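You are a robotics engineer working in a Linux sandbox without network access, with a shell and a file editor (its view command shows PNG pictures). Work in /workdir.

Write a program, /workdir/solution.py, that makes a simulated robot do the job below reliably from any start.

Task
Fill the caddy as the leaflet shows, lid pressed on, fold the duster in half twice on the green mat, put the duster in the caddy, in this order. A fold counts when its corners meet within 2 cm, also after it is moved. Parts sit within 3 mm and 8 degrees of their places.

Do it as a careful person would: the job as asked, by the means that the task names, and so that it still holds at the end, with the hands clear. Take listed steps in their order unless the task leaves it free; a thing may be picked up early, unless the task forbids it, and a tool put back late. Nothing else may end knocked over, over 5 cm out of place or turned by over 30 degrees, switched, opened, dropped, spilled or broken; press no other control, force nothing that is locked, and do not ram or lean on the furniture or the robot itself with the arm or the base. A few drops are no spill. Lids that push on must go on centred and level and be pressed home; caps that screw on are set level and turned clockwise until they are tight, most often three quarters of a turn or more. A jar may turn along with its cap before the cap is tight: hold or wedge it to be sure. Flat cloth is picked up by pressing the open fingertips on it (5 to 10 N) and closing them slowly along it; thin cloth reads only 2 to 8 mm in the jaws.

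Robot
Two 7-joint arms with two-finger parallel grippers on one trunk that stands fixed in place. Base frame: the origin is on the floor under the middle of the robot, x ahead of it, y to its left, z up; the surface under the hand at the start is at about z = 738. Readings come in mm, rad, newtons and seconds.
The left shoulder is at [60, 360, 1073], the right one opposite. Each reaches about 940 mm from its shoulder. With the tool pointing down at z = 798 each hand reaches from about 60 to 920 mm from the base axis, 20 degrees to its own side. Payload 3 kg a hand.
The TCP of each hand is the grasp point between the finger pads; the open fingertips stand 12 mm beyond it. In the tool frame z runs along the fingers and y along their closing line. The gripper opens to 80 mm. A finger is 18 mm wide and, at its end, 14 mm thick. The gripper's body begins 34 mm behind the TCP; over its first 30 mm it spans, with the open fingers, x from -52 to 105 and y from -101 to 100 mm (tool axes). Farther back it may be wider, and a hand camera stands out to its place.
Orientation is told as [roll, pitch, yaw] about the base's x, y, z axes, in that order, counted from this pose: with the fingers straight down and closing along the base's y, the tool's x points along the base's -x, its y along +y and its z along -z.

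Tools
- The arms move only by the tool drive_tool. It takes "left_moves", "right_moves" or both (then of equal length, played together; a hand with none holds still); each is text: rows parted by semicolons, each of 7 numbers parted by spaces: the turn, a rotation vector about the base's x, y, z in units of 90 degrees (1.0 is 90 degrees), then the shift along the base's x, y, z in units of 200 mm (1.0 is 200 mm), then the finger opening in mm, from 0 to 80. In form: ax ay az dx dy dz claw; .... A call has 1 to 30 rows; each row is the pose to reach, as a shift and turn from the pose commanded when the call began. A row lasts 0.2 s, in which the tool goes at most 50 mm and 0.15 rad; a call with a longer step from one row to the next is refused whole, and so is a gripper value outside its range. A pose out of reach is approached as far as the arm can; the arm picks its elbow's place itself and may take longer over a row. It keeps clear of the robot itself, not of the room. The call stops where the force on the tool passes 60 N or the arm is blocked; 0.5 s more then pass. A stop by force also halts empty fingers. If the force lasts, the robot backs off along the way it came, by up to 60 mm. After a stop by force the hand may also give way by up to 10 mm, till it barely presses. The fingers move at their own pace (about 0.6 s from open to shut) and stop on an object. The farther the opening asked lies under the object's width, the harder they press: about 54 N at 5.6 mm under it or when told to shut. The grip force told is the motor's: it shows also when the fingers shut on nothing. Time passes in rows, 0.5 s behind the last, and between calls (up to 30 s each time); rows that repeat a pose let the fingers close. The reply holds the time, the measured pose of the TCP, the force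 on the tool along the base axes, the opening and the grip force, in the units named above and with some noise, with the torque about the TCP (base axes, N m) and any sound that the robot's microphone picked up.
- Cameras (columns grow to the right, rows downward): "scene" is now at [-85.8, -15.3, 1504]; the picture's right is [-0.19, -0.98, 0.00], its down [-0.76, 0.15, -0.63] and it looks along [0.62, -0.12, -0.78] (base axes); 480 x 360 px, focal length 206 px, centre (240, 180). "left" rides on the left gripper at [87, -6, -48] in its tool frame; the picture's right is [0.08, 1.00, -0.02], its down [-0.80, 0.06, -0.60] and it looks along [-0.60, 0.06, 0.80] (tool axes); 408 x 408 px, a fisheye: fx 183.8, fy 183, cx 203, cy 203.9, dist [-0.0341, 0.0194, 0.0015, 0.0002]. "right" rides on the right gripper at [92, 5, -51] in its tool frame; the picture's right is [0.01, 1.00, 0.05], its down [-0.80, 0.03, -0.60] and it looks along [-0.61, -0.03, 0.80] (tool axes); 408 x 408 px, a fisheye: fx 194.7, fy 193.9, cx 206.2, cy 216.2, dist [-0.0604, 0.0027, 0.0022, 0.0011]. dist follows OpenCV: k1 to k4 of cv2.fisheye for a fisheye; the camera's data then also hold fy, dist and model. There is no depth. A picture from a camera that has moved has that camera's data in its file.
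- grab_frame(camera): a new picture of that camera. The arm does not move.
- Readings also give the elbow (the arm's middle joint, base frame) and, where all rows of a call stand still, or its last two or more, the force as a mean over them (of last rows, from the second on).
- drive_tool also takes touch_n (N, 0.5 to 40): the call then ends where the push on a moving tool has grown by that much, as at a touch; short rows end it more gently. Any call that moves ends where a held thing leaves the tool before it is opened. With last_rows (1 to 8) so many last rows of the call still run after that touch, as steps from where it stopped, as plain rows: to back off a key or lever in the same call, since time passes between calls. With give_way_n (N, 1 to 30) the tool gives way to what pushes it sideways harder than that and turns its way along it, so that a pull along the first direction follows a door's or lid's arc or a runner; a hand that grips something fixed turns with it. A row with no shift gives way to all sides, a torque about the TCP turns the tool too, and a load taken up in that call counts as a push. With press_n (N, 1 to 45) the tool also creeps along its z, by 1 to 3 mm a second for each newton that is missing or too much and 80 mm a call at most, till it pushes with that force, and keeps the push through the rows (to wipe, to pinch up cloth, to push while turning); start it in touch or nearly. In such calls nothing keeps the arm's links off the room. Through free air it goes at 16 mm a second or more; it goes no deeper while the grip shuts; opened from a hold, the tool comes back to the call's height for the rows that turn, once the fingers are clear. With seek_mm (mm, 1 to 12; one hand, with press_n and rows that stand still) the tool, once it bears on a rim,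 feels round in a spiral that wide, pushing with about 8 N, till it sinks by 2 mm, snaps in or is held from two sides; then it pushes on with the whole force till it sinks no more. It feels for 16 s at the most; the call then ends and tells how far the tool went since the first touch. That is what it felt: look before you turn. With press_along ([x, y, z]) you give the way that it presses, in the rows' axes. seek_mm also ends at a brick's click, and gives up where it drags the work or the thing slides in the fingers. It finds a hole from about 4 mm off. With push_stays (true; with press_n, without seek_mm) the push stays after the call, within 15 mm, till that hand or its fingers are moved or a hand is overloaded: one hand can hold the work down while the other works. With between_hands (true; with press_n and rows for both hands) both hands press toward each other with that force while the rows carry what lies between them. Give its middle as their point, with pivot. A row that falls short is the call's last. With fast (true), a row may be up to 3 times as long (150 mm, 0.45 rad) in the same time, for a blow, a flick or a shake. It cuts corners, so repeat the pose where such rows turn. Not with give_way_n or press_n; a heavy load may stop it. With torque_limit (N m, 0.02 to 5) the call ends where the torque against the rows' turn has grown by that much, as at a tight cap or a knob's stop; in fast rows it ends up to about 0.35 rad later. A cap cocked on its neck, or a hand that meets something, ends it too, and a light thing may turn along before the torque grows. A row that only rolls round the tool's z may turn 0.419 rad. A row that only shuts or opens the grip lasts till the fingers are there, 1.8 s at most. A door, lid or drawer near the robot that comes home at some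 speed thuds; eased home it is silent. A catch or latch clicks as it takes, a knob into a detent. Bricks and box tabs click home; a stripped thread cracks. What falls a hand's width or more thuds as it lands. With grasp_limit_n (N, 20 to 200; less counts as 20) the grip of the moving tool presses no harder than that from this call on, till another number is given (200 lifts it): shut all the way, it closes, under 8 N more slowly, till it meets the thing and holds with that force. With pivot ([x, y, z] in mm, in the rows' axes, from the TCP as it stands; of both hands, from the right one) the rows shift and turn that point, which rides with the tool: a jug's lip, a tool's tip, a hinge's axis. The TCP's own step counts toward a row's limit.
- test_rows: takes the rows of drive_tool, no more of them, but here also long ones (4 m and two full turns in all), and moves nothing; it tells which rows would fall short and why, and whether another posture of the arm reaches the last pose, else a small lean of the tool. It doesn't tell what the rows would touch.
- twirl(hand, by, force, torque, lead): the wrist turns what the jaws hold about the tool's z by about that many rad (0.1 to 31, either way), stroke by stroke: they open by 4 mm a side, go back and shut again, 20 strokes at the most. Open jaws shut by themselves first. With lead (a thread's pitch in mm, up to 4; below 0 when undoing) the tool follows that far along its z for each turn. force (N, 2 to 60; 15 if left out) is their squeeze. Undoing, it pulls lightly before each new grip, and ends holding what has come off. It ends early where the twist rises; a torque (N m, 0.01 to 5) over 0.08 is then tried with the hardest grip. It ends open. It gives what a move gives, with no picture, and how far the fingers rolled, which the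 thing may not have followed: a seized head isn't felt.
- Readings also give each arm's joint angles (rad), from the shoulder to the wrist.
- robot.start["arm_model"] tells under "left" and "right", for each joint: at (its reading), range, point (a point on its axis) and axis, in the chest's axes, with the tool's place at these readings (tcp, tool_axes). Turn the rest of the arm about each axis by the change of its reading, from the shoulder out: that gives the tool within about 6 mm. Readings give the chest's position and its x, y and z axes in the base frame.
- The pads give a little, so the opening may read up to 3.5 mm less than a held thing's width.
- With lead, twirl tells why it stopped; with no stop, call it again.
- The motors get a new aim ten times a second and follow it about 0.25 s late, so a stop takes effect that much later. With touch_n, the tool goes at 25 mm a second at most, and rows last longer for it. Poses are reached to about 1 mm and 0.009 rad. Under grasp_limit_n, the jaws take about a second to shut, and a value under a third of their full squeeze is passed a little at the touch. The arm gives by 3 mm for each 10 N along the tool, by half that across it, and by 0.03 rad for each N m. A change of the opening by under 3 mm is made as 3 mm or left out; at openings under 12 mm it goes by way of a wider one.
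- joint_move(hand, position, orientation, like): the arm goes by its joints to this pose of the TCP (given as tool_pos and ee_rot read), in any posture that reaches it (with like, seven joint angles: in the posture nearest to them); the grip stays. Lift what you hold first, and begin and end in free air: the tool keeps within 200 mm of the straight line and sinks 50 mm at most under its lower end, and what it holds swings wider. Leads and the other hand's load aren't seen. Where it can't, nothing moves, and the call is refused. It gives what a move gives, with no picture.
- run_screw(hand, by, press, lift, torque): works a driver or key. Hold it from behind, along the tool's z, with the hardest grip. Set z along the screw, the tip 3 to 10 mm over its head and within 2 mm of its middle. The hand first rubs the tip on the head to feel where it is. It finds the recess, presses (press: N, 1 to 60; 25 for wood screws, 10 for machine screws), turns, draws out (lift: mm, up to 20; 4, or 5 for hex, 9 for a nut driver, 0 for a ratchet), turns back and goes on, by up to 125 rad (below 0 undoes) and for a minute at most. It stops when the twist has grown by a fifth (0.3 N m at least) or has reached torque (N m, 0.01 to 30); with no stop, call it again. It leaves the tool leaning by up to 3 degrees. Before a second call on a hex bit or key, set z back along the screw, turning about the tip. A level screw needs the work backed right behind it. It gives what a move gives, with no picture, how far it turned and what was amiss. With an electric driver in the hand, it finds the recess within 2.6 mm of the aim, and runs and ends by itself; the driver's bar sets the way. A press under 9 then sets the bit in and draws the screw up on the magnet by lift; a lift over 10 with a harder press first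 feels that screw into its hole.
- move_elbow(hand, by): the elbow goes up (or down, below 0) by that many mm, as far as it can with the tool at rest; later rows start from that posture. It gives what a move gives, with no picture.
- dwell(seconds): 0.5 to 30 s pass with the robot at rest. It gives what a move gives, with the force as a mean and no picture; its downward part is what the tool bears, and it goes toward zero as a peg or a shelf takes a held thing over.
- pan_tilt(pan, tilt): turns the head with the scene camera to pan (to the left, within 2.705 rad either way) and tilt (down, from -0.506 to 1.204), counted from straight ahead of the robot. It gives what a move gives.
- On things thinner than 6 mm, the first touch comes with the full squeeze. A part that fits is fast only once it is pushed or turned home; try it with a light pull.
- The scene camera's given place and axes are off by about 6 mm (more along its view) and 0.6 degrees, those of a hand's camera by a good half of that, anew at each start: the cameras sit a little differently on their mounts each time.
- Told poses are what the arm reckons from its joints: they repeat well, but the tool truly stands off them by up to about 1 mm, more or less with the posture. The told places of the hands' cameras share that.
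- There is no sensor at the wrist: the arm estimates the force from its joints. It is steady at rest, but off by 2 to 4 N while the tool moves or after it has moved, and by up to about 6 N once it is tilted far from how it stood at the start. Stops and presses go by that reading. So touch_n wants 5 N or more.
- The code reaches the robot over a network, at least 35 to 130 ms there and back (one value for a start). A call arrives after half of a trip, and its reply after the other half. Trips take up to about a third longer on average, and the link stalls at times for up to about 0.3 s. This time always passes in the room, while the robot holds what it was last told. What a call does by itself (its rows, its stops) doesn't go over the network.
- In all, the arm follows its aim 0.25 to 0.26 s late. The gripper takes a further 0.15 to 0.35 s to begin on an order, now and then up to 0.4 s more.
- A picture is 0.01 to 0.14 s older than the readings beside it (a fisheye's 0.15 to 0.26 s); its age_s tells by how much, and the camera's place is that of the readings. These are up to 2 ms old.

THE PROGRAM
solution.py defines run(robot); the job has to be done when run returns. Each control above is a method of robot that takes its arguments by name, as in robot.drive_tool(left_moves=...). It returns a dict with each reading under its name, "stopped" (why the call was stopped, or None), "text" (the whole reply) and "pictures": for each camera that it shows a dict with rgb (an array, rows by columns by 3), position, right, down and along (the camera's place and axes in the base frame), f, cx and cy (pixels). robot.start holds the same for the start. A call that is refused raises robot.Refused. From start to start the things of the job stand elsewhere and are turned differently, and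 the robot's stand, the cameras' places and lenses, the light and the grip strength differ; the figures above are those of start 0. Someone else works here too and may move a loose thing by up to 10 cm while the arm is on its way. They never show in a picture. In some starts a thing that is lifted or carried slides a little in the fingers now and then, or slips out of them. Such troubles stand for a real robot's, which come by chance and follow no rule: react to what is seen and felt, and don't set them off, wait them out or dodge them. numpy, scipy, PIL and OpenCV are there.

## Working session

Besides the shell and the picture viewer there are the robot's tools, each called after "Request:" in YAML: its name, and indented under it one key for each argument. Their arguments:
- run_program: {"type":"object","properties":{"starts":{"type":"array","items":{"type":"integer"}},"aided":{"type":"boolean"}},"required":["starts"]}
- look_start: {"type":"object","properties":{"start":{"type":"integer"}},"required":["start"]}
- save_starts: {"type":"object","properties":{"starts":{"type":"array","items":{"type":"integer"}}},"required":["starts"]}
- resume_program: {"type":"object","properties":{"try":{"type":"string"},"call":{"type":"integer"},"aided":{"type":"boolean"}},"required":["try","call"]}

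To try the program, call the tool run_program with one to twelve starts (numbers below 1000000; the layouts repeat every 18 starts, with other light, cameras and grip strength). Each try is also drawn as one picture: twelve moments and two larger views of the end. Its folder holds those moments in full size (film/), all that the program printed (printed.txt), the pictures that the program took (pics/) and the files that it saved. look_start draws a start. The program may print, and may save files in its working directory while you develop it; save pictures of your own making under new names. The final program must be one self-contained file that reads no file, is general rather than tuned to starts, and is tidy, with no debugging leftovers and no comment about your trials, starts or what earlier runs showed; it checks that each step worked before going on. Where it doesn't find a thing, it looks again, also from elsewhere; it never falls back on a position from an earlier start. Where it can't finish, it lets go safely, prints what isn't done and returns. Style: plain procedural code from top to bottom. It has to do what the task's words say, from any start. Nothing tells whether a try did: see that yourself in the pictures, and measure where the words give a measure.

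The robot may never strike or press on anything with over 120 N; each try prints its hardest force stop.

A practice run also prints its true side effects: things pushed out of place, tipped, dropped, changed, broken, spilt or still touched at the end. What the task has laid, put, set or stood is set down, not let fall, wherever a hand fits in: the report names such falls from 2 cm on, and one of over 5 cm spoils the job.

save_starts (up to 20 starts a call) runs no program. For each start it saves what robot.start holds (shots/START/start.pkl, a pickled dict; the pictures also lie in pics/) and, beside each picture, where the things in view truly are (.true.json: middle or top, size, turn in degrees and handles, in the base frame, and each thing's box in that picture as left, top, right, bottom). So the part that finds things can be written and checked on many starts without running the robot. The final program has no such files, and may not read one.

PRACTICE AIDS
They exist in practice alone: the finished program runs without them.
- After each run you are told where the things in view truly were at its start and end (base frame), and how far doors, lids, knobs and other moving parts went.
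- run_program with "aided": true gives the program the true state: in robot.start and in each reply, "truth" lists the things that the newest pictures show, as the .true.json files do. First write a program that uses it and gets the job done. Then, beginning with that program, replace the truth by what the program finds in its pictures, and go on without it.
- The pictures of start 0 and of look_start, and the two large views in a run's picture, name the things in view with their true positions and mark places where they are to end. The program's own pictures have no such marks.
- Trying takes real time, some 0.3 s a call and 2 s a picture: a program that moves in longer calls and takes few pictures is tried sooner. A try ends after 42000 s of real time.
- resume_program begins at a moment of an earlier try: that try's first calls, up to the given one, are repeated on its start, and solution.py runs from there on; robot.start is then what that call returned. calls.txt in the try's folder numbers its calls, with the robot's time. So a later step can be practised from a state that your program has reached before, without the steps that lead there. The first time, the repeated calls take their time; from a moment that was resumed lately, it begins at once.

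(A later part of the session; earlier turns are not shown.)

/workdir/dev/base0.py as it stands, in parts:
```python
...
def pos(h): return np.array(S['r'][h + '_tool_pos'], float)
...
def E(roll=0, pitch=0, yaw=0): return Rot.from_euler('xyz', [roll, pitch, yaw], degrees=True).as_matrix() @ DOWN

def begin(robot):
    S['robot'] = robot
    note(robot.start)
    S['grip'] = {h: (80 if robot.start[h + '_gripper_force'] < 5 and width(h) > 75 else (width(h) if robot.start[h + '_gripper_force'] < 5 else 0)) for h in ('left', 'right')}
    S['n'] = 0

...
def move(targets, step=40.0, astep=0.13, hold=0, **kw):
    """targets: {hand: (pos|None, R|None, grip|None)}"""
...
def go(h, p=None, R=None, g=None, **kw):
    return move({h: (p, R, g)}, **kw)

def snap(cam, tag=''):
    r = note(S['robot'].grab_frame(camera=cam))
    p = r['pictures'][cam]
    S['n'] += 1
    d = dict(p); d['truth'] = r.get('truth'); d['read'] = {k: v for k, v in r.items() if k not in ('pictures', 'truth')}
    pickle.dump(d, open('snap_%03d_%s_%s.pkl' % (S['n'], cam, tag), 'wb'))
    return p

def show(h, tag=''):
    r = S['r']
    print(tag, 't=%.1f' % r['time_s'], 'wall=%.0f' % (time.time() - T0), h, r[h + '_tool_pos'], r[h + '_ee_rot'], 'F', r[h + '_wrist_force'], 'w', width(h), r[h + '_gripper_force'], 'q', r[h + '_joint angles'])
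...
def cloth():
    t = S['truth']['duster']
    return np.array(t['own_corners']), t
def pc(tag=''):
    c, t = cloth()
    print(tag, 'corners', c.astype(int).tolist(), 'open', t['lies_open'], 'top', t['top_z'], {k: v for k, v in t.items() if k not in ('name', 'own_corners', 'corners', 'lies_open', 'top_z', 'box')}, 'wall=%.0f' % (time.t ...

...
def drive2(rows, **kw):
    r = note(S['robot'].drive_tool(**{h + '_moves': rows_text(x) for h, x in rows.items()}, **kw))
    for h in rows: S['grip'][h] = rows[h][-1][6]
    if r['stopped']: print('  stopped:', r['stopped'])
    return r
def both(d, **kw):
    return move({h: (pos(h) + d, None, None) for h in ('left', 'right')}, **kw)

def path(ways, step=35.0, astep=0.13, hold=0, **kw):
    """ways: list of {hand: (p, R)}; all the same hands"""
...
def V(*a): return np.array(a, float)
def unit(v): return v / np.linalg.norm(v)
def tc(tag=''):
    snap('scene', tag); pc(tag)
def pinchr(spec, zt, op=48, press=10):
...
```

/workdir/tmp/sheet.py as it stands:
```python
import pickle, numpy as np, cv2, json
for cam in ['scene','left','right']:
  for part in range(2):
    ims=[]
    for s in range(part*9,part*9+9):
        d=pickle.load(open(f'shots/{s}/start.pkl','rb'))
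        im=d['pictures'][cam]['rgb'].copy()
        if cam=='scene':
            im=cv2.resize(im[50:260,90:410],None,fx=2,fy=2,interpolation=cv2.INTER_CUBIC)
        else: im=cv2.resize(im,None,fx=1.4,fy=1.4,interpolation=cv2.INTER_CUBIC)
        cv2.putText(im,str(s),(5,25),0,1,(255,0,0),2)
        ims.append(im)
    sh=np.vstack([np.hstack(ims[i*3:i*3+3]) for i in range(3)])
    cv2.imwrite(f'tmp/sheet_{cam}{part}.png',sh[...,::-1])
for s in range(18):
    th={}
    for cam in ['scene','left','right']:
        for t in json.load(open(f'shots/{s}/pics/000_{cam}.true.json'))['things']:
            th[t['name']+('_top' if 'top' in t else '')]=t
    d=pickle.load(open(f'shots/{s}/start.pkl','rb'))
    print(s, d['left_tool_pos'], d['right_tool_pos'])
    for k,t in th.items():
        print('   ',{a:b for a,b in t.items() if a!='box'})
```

View /workdir/tmp/a.png

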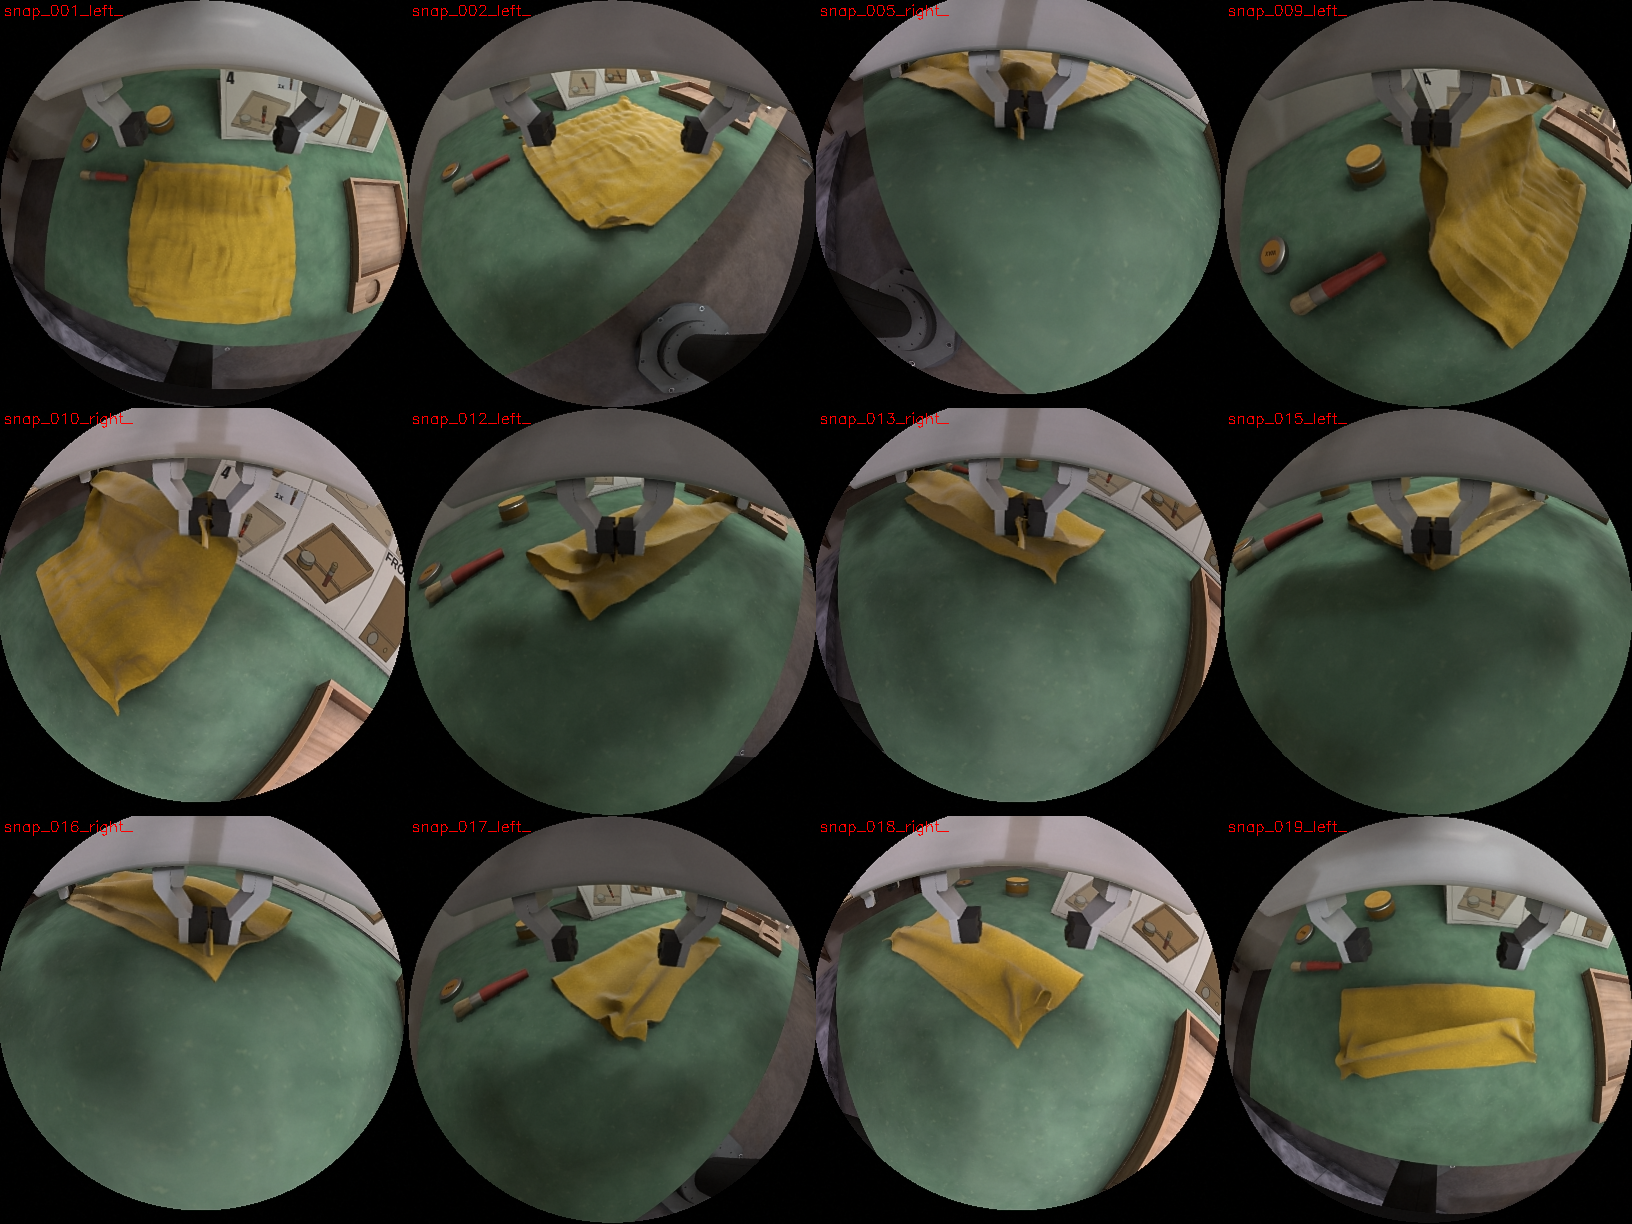

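```bash
cd /workdir && ls && ls runs dev && cat dev/base0.py && cat solution.py | tail -60
```

```text
dev
pics
runs
shots
solution.py
start0
tmp
dev:
base0.py
crop.py
sheet.py

runs:
002_start1
003_start0
004_start0
005_start0
006_start0
007_start0
008_start0
009_start0
010_start0
011_start0
012_start0
013_start0
014_start0
015_start0
016_start0
017_start0
018_start0
019_start0
import time, pickle, json
import numpy as np
import cv2
from scipy.spatial.transform import Rotation as Rot

DOWN = np.diag([-1.0, 1.0, -1.0])
S = {}

def note(r):
    S.setdefault('r', {}).update(r)
    if 'truth' in r and r['truth']:
        tr = r['truth']
        if isinstance(tr, dict): tr = tr.get('things', tr)
        for t in tr:
            S.setdefault('truth', {})[t['name'] + ('_top' if 'top' in t else '')] = t
    return r

def pos(h): return np.array(S['r'][h + '_tool_pos'], float)
def rot(h): return Rot.from_euler('xyz', S['r'][h + '_ee_rot']).as_matrix() @ DOWN
def force(h): return np.array(S['r'][h + '_wrist_force'], float)
def width(h): return S['r'][h + '_grip_width']
def E(roll=0, pitch=0, yaw=0): return Rot.from_euler('xyz', [roll, pitch, yaw], degrees=True).as_matrix() @ DOWN

def begin(robot):
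    S['robot'] = robot
    note(robot.start)
    S['grip'] = {h: (80 if robot.start[h + '_gripper_force'] < 5 and width(h) > 75 else (width(h) if robot.start[h + '_gripper_force'] < 5 else 0)) for h in ('left', 'right')}
    S['n'] = 0

def rows_text(rows):
    return '; '.join(' '.join('%.5f' % v for v in r) for r in rows)

def move(targets, step=40.0, astep=0.13, hold=0, **kw):
    """targets: {hand: (pos|None, R|None, grip|None)}"""
    while True:
        plan = {}
        n = 1
        for h, (p, R, g) in targets.items():
            dp = np.zeros(3) if p is None else np.asarray(p, float) - pos(h)
            rv = np.zeros(3) if R is None else Rot.from_matrix(R @ rot(h).T).as_rotvec()
            if g is not None: S['grip'][h] = g
            plan[h] = (dp, rv)
            n = max(n, int(np.ceil(np.linalg.norm(dp) / step)), int(np.ceil(np.linalg.norm(rv) / astep)))
        m = min(n, 30)
        fr = [(i + 1) / n for i in range(m)]
        if m == n: fr += [1.0] * min(hold, 30 - m)
        args = {h + '_moves': rows_text([list(rv * f / (np.pi / 2)) + list(dp * f / 200) + [S['grip'][h]] for f in fr]) for h, (dp, rv) in plan.items()}
        r = note(S['robot'].drive_tool(**args, **kw))
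        if r['stopped']: print('  stopped:', r['stopped'])
        if m == n or r['stopped']: return r

def go(h, p=None, R=None, g=None, **kw):
    return move({h: (p, R, g)}, **kw)

def snap(cam, tag=''):
    r = note(S['robot'].grab_frame(camera=cam))
    p = r['pictures'][cam]
    S['n'] += 1
    d = dict(p); d['truth'] = r.get('truth'); d['read'] = {k: v for k, v in r.items() if k not in ('pictures', 'truth')}
    pickle.dump(d, open('snap_%03d_%s_%s.pkl' % (S['n'], cam, tag), 'wb'))
    return p

def show(h, tag=''):
    r = S['r']
    print(tag, 't=%.1f' % r['time_s'], 'wall=%.0f' % (time.time() - T0), h, r[h + '_tool_pos'], r[h + '_ee_rot'], 'F', r[h + '_wrist_force'], 'w', width(h), r[h + '_gripper_force'], 'q', r[h + '_joint angles'])
T0 = time.time()

def cloth():
    t = S['truth']['duster']
    return np.array(t['own_corners']), t
def pc(tag=''):
    c, t = cloth()
    print(tag, 'corners', c.astype(int).tolist(), 'open', t['lies_open'], 'top', t['top_z'], {k: v for k, v in t.items() if k not in ('name', 'own_corners', 'corners', 'lies_open', 'top_z', 'box')}, 'wall=%.0f' % (time.time() - T0), 't', S['r']['time_s'])

def drive(h, rows, **kw):
    r = note(S['robot'].drive_tool(**{h + '_moves': rows_text(rows)}, **kw))
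    S['grip'][h] = rows[-1][6]
    if r['stopped']: print('  stopped:', r['stopped'])
    return r

def pinch(h, xy, yaw, zt, op=40, press=7):
    go(h, [xy[0], xy[1], zt + 70], E(0, 0, yaw), op)
    go(h, [xy[0], xy[1], zt + 20], E(0, 0, yaw), op, step=25)
    show(h, 'above')
    drive(h, [[0] * 6 + [op]] * 5 + [[0] * 6 + [g] for g in np.linspace(op, 0, 8)[1:]] + [[0] * 7] * 2, press_n=press)
    show(h, 'pinched')

def drive2(rows, **kw):
    r = note(S['robot'].drive_tool(**{h + '_moves': rows_text(x) for h, x in rows.items()}, **kw))
    for h in rows: S['grip'][h] = rows[h][-1][6]
    if r['stopped']: print('  stopped:', r['stopped'])
    return r
def both(d, **kw):
    return move({h: (pos(h) + d, None, None) for h in ('left', 'right')}, **kw)

def path(ways, step=35.0, astep=0.13, hold=0, **kw):
    """ways: list of {hand: (p, R)}; all the same hands"""
    hands = list(ways[0])
    cur = {h: (pos(h), rot(h)) for h in hands}
    poses = []
    for w in ways:
        w = {h: (cur[h][0] if w[h][0] is None else np.asarray(w[h][0], float), cur[h][1] if w[h][1] is None else w[h][1]) for h in hands}
        rv = {h: Rot.from_matrix(w[h][1] @ cur[h][1].T).as_rotvec() for h in hands}
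        n = max([1] + [int(np.ceil(max(np.linalg.norm(w[h][0] - cur[h][0]) / step, np.linalg.norm(rv[h]) / astep))) for h in hands])
        for i in range(1, n + 1):
            poses.append({h: (cur[h][0] + (w[h][0] - cur[h][0]) * i / n, Rot.from_rotvec(rv[h] * i / n).as_matrix() @ cur[h][1]) for h in hands})
        cur = w
    poses += [poses[-1]] * hold
    while poses:
        part, poses = poses[:30], poses[30:]
        r = drive2({h: [list(Rot.from_matrix(q[h][1] @ rot(h).T).as_rotvec() / (np.pi / 2)) + list((q[h][0] - pos(h)) / 200) + [S['grip'][h]] for q in part] for h in hands}, **kw)
        if r['stopped']: break
    for h in hands:
        e = np.linalg.norm(pos(h) - cur[h][0])
        if e > 4: print('  short', h, round(e))
    return r

def pinchn(spec, zt, op=30, press=7, n=3):
    move({h: ([p[0], p[1], zt + 60], R, op) for h, (p, R) in spec.items()})
    move({h: ([p[0], p[1], zt + 17], R, op) for h, (p, R) in spec.items()}, step=25)
    t = S['r']['time_s']
    rows = [[0] * 6 + [op]] * 4 + [[0] * 7] * 2
    r = drive2({h: rows for h in spec}, press_n=press, grasp_limit_n=45)
    for h in spec: print('pinch took %.1f' % (r['time_s'] - t), h, pos(h), 'w', width(h), r[h + '_gripper_force'], force(h))
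def V(*a): return np.array(a, float)
def unit(v): return v / np.linalg.norm(v)
def tc(tag=''):
    snap('scene', tag); pc(tag)
def pinchr(spec, zt, op=48, press=10):
    for i in range(3):
        pinchn(spec, zt, op, press)
        spec = {h: v for h, v in spec.items() if width(h) < 0.8 or width(h) > 12}
        if not spec: return
        move({h: (pos(h) + [0, 0, 15], None, None) for h in spec})
        op += 6
    raise SystemExit('pinch failed')
    cur = {h: (pos(h), rot(h)) for h in hands}
    poses = []
    for w in ways:
        w = {h: (cur[h][0] if w[h][0] is None else np.asarray(w[h][0], float), cur[h][1] if w[h][1] is None else w[h][1]) for h in hands}
        rv = {h: Rot.from_matrix(w[h][1] @ cur[h][1].T).as_rotvec() for h in hands}
        n = max([1] + [int(np.ceil(max(np.linalg.norm(w[h][0] - cur[h][0]) / step, np.linalg.norm(rv[h]) / astep))) for h in hands])
        for i in range(1, n + 1):
            poses.append({h: (cur[h][0] + (w[h][0] - cur[h][0]) * i / n, Rot.from_rotvec(rv[h] * i / n).as_matrix() @ cur[h][1]) for h in hands})
        cur = w
    poses += [poses[-1]] * hold
    while poses:
        part, poses = poses[:30], poses[30:]
        r = drive2({h: [list(Rot.from_matrix(q[h][1] @ rot(h).T).as_rotvec() / (np.pi / 2)) + list((q[h][0] - pos(h)) / 200) + [S['grip'][h]] for q in part] for h in hands}, **kw)
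        if r['stopped']: break
    for h in hands:
        e = np.linalg.norm(pos(h) - cur[h][0])
        if e > 4: print('  short', h, round(e))
    return r

def pinchn(spec, zt, op=30, press=7, n=3):
    move({h: ([p[0], p[1], zt + 60], R, op) for h, (p, R) in spec.items()})
    move({h: ([p[0], p[1], zt + 17], R, op) for h, (p, R) in spec.items()}, step=25)
    t = S['r']['time_s']
    rows = [[0] * 6 + [op]] * 4 + [[0] * 7] * 2
    r = drive2({h: rows for h in spec}, press_n=press, grasp_limit_n=45)
    for h in spec: print('pinch took %.1f' % (r['time_s'] - t), h, pos(h), 'w', width(h), r[h + '_gripper_force'], force(h))
def V(*a): return np.array(a, float)
def unit(v): return v / np.linalg.norm(v)
def tc(tag=''):
    snap('scene', tag); pc(tag)
def pinchr(spec, zt, op=48, press=10):
    for i in range(3):
        pinchn(spec, zt, op, press)
        spec = {h: v for h, v in spec.items() if width(h) < 0.8 or width(h) > 12}
        if not spec: return
        move({h: (pos(h) + [0, 0, 15], None, None) for h in spec})
        op += 6
    raise SystemExit('pinch failed')

def run(robot):
    begin(robot)
    snap('left'); c, _ = cloth()
    pl = c[3] + 8 * unit(V(1, -1, 0)); pr = c[0] + 22 * unit(V(1, 1, 0))
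    go('left', pl + [0, 0, 100], E(0, 0, -45))
    go('right', pr + [0, 0, 100], E(0, 0, 45)); snap('left'); snap('right')
    pinchr({'left': (pl, E(0, 0, -45)), 'right': (pr, E(0, 0, 45))}, 738)
    snap('left'); snap('right'); pc()
    def W(x, z, yaw=45, dy=4): return {'left': ([x, pl[1] - dy, z], E(0, 0, -yaw)), 'right': ([x, pr[1] + dy, z], E(0, 0, yaw))}
    path([W(440, 800), W(540, 1000), W(540, 1070)], hold=3); tc('hang'); show('left'); show('right')
    path([W(440, 1045)], step=20, hold=8); tc('far')
    path([W(450, 1020), W(600, 890), W(640, 870)], step=25); tc('half'); snap('left'); snap('right')
    path([W(560, 870), W(500, 800)], step=25); tc('over'); snap('left'); snap('right')
    c, _ = cloth()
    tl = pos('left') + c[2] - c[3]; tr = pos('right') + c[1] - c[0]
    tl[2] = tr[2] = 758
    path([{'left': (tl + [0, 0, 15], None), 'right': (tr + [0, 0, 15], None)}, {'left': (tl, None), 'right': (tr, None)}], step=15); tc('placed'); snap('left'); snap('right')
    move({'left': (None, None, 50), 'right': (None, None, 50)}, hold=1)
    both([0, 0, 80]); snap('left'); snap('right')
    go('right', [450, -350, 1000], E(), 80)
    go('left', [580, -40, 900], E(0, 25, 0), 80); snap('left'); pc(); snap('scene')
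```

View /workdir/start0/pics/000_scene.png

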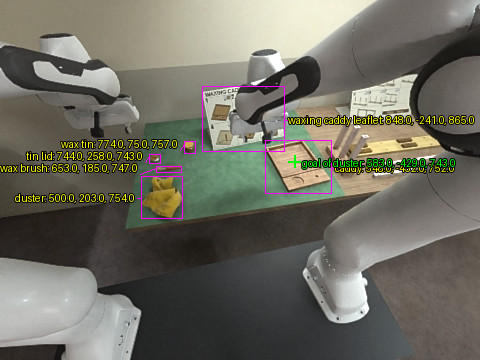

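```bash
cd /workdir && cat shots/0/pics/*scene*.true.json; echo; ls shots/0/pics runs/004_start0 runs/019_start0; tail -20 runs/019_start0/printed.txt; cat runs/019_start0/calls.txt | tail -40 | cut -c1-150
```

```text
{"time_s": 0.0, "things": [{"name": "wax tin", "centre": [774.0, 75.0, 757.0], "size": [53.0, 53.0, 39.0], "yaw": 113.0, "tilt": 0, "foot_top_z": [738.0, 777.0], "box": [184, 141, 195, 153]}, {"name": "wax brush", "centre": [653.0, 185.0, 747.0], "size": [22.0, 22.0, 119.0], "yaw": 169.0, "tilt": 88, "foot_top_z": [731.0, 762.0], "box": [156, 166, 181, 172]}, {"name": "tin lid", "centre": [744.0, 258.0, 743.0], "size": [54.0, 54.0, 11.0], "yaw": 63.0, "tilt": 0, "foot_top_z": [738.0, 748.0], "box": [149, 154, 160, 163]}, {"name": "duster", "centre": [500.0, 203.0, 754.0], "corners": [[594.0, 240.0, 753.0], [473.0, 301.0, 738.0], [377.0, 172.0, 740.0], [589.0, 159.0, 752.0]], "top_z": 796.0, "own_corners": [[593.0, 241.0, 739.0], [589.0, 159.0, 752.0], [394.0, 193.0, 738.0], [473.0, 301.0, 738.0]], "lies_open": 0.27, "box": [141, 176, 182, 218]}, {"name": "green mat", "top": [699.0, -129.0, 738.0], "size": [930.0, 690.0], "yaw": -92.0}, {"name": "caddy", "top": [583.0, -429.0, 743.0], "size": [191.0, 191.0], "yaw": -85.0}, {"name": "caddy", "centre": [548.0, -432.0, 752.0], "size": [210.0, 280.0, 29.0], "yaw": -85.0, "tilt": 0, "foot_top_z": [738.0, 767.0], "box": [265, 140, 331, 193]}, {"name": "waxing caddy leaflet", "centre": [848.0, -241.0, 865.0], "size": [403.0, 185.0, 255.0], "yaw": -85.0, "tilt": 0, "foot_top_z": [738.0, 992.0], "box": [202, 86, 284, 151]}]}
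runs/004_start0:
calls.txt
film
film.png
pics
printed.txt
snap_001_right_leaf.pkl
snap_002_right_leaf.pkl
snap_003_right_leaf.pkl
snap_004_right_caddy.pkl
snap_005_right_caddy.pkl
snap_006_left_tin.pkl
snap_007_left_lid.pkl
snap_008_left_brush.pkl
snap_009_left_duster.pkl
snap_010_scene_.pkl
solution.py

runs/019_start0:
calls.txt
film
film.png
pics
printed.txt
snap_001_left_.pkl
snap_002_left_.pkl
snap_003_right_.pkl
snap_004_left_.pkl
snap_005_right_.pkl
snap_006_scene_hang.pkl
snap_007_scene_far.pkl
snap_008_scene_half.pkl
snap_009_left_.pkl
snap_010_right_.pkl
snap_011_scene_over.pkl
snap_012_left_.pkl
snap_013_right_.pkl
snap_014_scene_placed.pkl
snap_015_left_.pkl
snap_016_right_.pkl
snap_017_left_.pkl
snap_018_right_.pkl
snap_019_left_.pkl
snap_020_scene_.pkl
solution.py

shots/0/pics:
000_left.json
000_left.png
000_left.true.json
000_right.json
000_right.png
000_right.true.json
000_scene.json
000_scene.png
000_scene.true.json
pinch took 3.5 left [424.1  70.5 751.8] w 2.1 54.5 [-2.6 -4.1 12.8]
pinch took 3.5 right [ 433.4 -174.3  751.5] w 2.3 54.3 [-5.4  2.  18.7]
 corners [[416, -193, 747], [685, -183, 744], [670, 110, 741], [420, 75, 757]] open 0.81 top 759.0 {'centre': [541.0, -44.0, 741.0]} wall=93 t 147.0
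  short left 6
  short right 5
hang corners [[521, -195, 1061], [579, -186, 819], [534, 97, 817], [534, 76, 1069]] open 0.16 top 1069.0 {'centre': [560.0, -46.0, 953.0]} wall=104 t 150.4
 t=150.4 wall=104 left [538.8, 71.7, 1064.5] [0.002, 0.01, -0.785] F [0.1, -1.7, -3.2] w 2.0 53.7 q [0.11, 0.049, 0.44, 2.03, -0.028, 1.077, -0.223]
 t=150.4 wall=104 right [538.3, -176.6, 1065.4] [0.005, 0.007, 0.785] F [-1.7, -0.1, -4.1] w 2.3 54.2 q [0.077, -0.096, 0.283, 2.19, 0.033, 1.052, -0.445]
far corners [[423, -194, 1040], [483, -186, 798], [426, 89, 797], [436, 74, 1050]] open 0.16 top 1050.0 {'centre': [460.0, -47.0, 932.0]} wall=113 t 153.9
half corners [[623, -193, 866], [517, -191, 738], [495, 98, 739], [636, 73, 875]] open 0.54 top 875.0 {'centre': [611.0, -46.0, 785.0]} wall=122 t 156.9
over corners [[482, -192, 796], [517, -191, 738], [494, 98, 739], [495, 74, 806]] open 0.42 top 806.0 {'centre': [549.0, -45.0, 753.0]} wall=131 t 159.2
  short left 4
placed corners [[516, -187, 753], [516, -191, 738], [490, 97, 739], [494, 94, 764]] open 0.39 top 764.0 {'centre': [554.0, -40.0, 743.0]} wall=137 t 160.7
 corners [[520, -188, 745], [515, -191, 738], [490, 96, 738], [470, 84, 749]] open 0.4 top 762.0 {'centre': [554.0, -42.0, 743.0]} wall=154 t 169.7
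106 128.7 s drive_tool
107 130.4 s drive_tool
108 132.9 s drive_tool
109 134.8 s drive_tool
110 134.9 s grab_frame
111 134.9 s grab_frame
112 135.0 s grab_frame
113 136.9 s drive_tool
114 139.6 s drive_tool
115 139.7 s grab_frame
116 139.7 s grab_frame
117 141.2 s drive_tool
118 143.5 s drive_tool
119 147.0 s drive_tool
120 147.1 s grab_frame
121 147.1 s grab_frame
122 150.4 s drive_tool
123 150.6 s grab_frame
124 153.9 s drive_tool
125 154.0 s grab_frame
126 156.9 s drive_tool
127 157.0 s grab_frame
128 157.0 s grab_frame
129 157.1 s grab_frame
130 159.2 s drive_tool
131 159.3 s grab_frame
132 159.3 s grab_frame
133 159.4 s grab_frame
134 160.7 s drive_tool
135 160.8 s grab_frame
136 160.8 s grab_frame
137 160.9 s grab_frame
138 164.0 s drive_tool
139 165.7 s drive_tool
140 165.8 s grab_frame
141 165.8 s grab_frame
142 167.7 s drive_tool
143 169.7 s drive_tool
144 169.8 s grab_frame
145 169.9 s grab_frame
```

View /workdir/runs/019_start0/film.png

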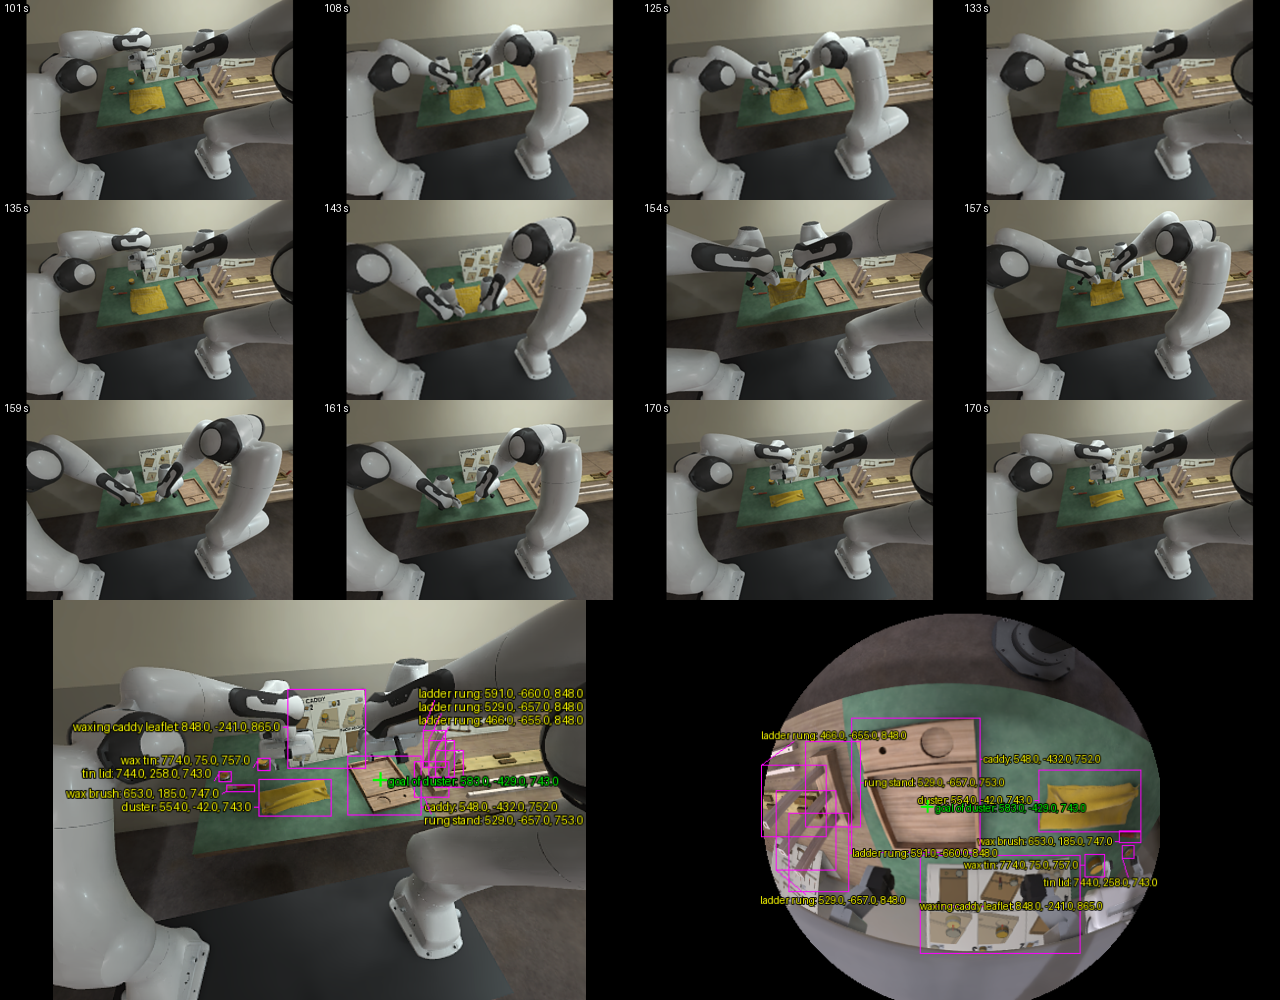

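```bash
cd /workdir && cat dev/sheet.py dev/crop.py; python dev/sheet.py tmp/a.png 4 1 runs/019_start0/snap_0{01,09,10,12,13,15,16,17,18,19}*.pkl runs/004_start0/snap_00{4,5}*.pkl
```

```text
import sys, glob, pickle, numpy as np, cv2, os
def sheet(files, out, cols=3, scale=1.5, flip=True):
    ims=[]
    for f in files:
        if f.endswith('.pkl'): im=pickle.load(open(f,'rb'))['rgb'][...,::-1].copy()
        else: im=cv2.imread(f)
        if flip and im.shape[0]==im.shape[1]==408: im=im[::-1,::-1].copy()
        im=cv2.resize(im,None,fx=scale,fy=scale,interpolation=cv2.INTER_CUBIC)
        cv2.putText(im,os.path.basename(f)[:-4],(3,15),0,0.5,(0,0,255),1)
        ims.append(im)
    H=max(i.shape[0] for i in ims);W=max(i.shape[1] for i in ims)
    ims=[np.pad(i,((0,H-i.shape[0]),(0,W-i.shape[1]),(0,0))) for i in ims]
    while len(ims)%cols: ims.append(np.zeros_like(ims[0]))
    cv2.imwrite(out,np.vstack([np.hstack(ims[i:i+cols]) for i in range(0,len(ims),cols)]))
if __name__=='__main__':
    sheet(sys.argv[4:],sys.argv[1],int(sys.argv[2]),float(sys.argv[3]))
import sys, pickle, numpy as np, cv2, os
out, cols, sc = sys.argv[1], int(sys.argv[2]), float(sys.argv[3])
x0,y0,x1,y1=map(int,sys.argv[4].split(','))
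ims=[]
for f in sys.argv[5:]:
    im=pickle.load(open(f,'rb'))['rgb'][...,::-1] if f.endswith('pkl') else cv2.imread(f)
    if im.shape[0]==408: im=im[::-1,::-1]
    im=cv2.resize(im[y0:y1,x0:x1].copy(),None,fx=sc,fy=sc,interpolation=cv2.INTER_CUBIC)
    cv2.putText(im,os.path.basename(f)[:-4],(3,15),0,0.5,(0,0,255),1); ims.append(im)
while len(ims)%cols: ims.append(np.zeros_like(ims[0]))
cv2.imwrite(out,np.vstack([np.hstack(ims[i:i+cols]) for i in range(0,len(ims),cols)]))
```

View /workdir/tmp/a.png

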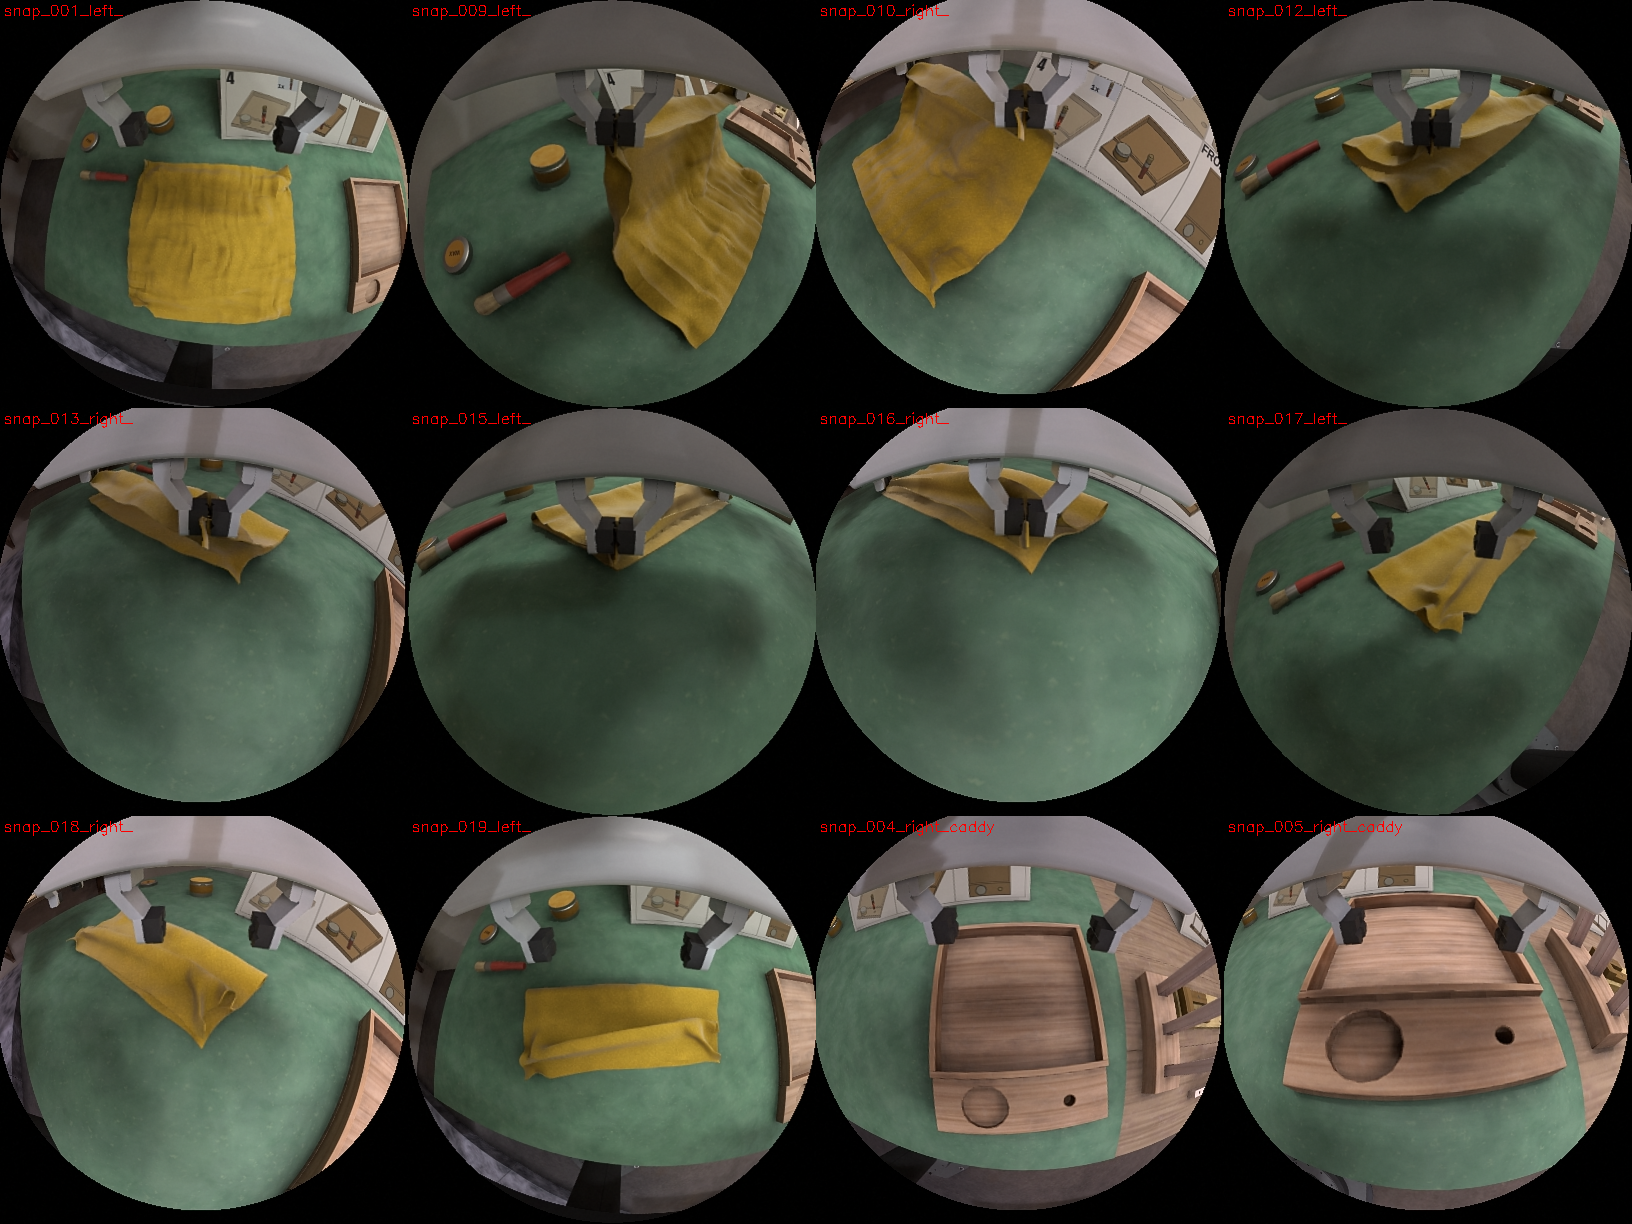

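```bash
cd /workdir && cat dev/base0.py > solution.py && cat >> solution.py <<'EOF'

def run(robot):
    begin(robot)
    snap('left'); c, _ = cloth()
    pl = c[3] + 8 * unit(V(1, -1, 0)); pr = c[0] + 22 * unit(V(1, 1, 0))
    go('left', pl + [0, 0, 100], E(0, 0, -45))
    go('right', pr + [0, 0, 100], E(0, 0, 45))
    pinchr({'left': (pl, E(0, 0, -45)), 'right': (pr, E(0, 0, 45))}, 738)
    def W(x, z, yaw=45, dy=4): return {'left': ([x, pl[1] - dy, z], E(0, 0, -yaw)), 'right': ([x, pr[1] + dy, z], E(0, 0, yaw))}
    path([W(440, 800), W(540, 1000), W(540, 1070)], hold=3)
    path([W(420, 1045)], step=20, hold=8); tc('far')
    path([W(430, 1020), W(620, 850), W(680, 815)], step=25); tc('half'); snap('left'); snap('right')
    c, _ = cloth()
    x0 = (c[1][0] + c[2][0]) / 2
    path([W(x0 + 90, 810), W(x0 + 40, 780)], step=25); tc('over'); snap('left'); snap('right')
    c, _ = cloth()
    tl = pos('left') + c[2] - c[3] + [10, -4, 0]; tr = pos('right') + c[1] - c[0]
    tl[2] = tr[2] = 756
    path([{'left': (tl + [0, 0, 8], None), 'right': (tr + [0, 0, 8], None)}, {'left': (tl, None), 'right': (tr, None)}], step=15); tc('placed')
    move({'left': (None, None, 50), 'right': (None, None, 50)}, hold=1)
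    both([0, 0, 80]); snap('left'); snap('right'); pc('released')
    # iron the ridges: closed fingers pressed on, then opened
    move({'left': (None, None, 0), 'right': (None, None, 0)})
    move({'left': (tl, None, 0), 'right': (tr, None, 0)}, step=20)
    rows = [[0] * 7] * 4 + [[0] * 6 + [30]] * 2
    drive2({'left': rows, 'right': rows}, press_n=5); show('left'); show('right')
    both([0, 0, 80]); snap('left'); snap('right'); pc('ironed')
    go('right', [450, -350, 1000], E(), 80)
    go('left', [560, -40, 900], E(0, 25, 0), 80); snap('left'); pc(); snap('scene')
EOF
```

```text
(no output)
```

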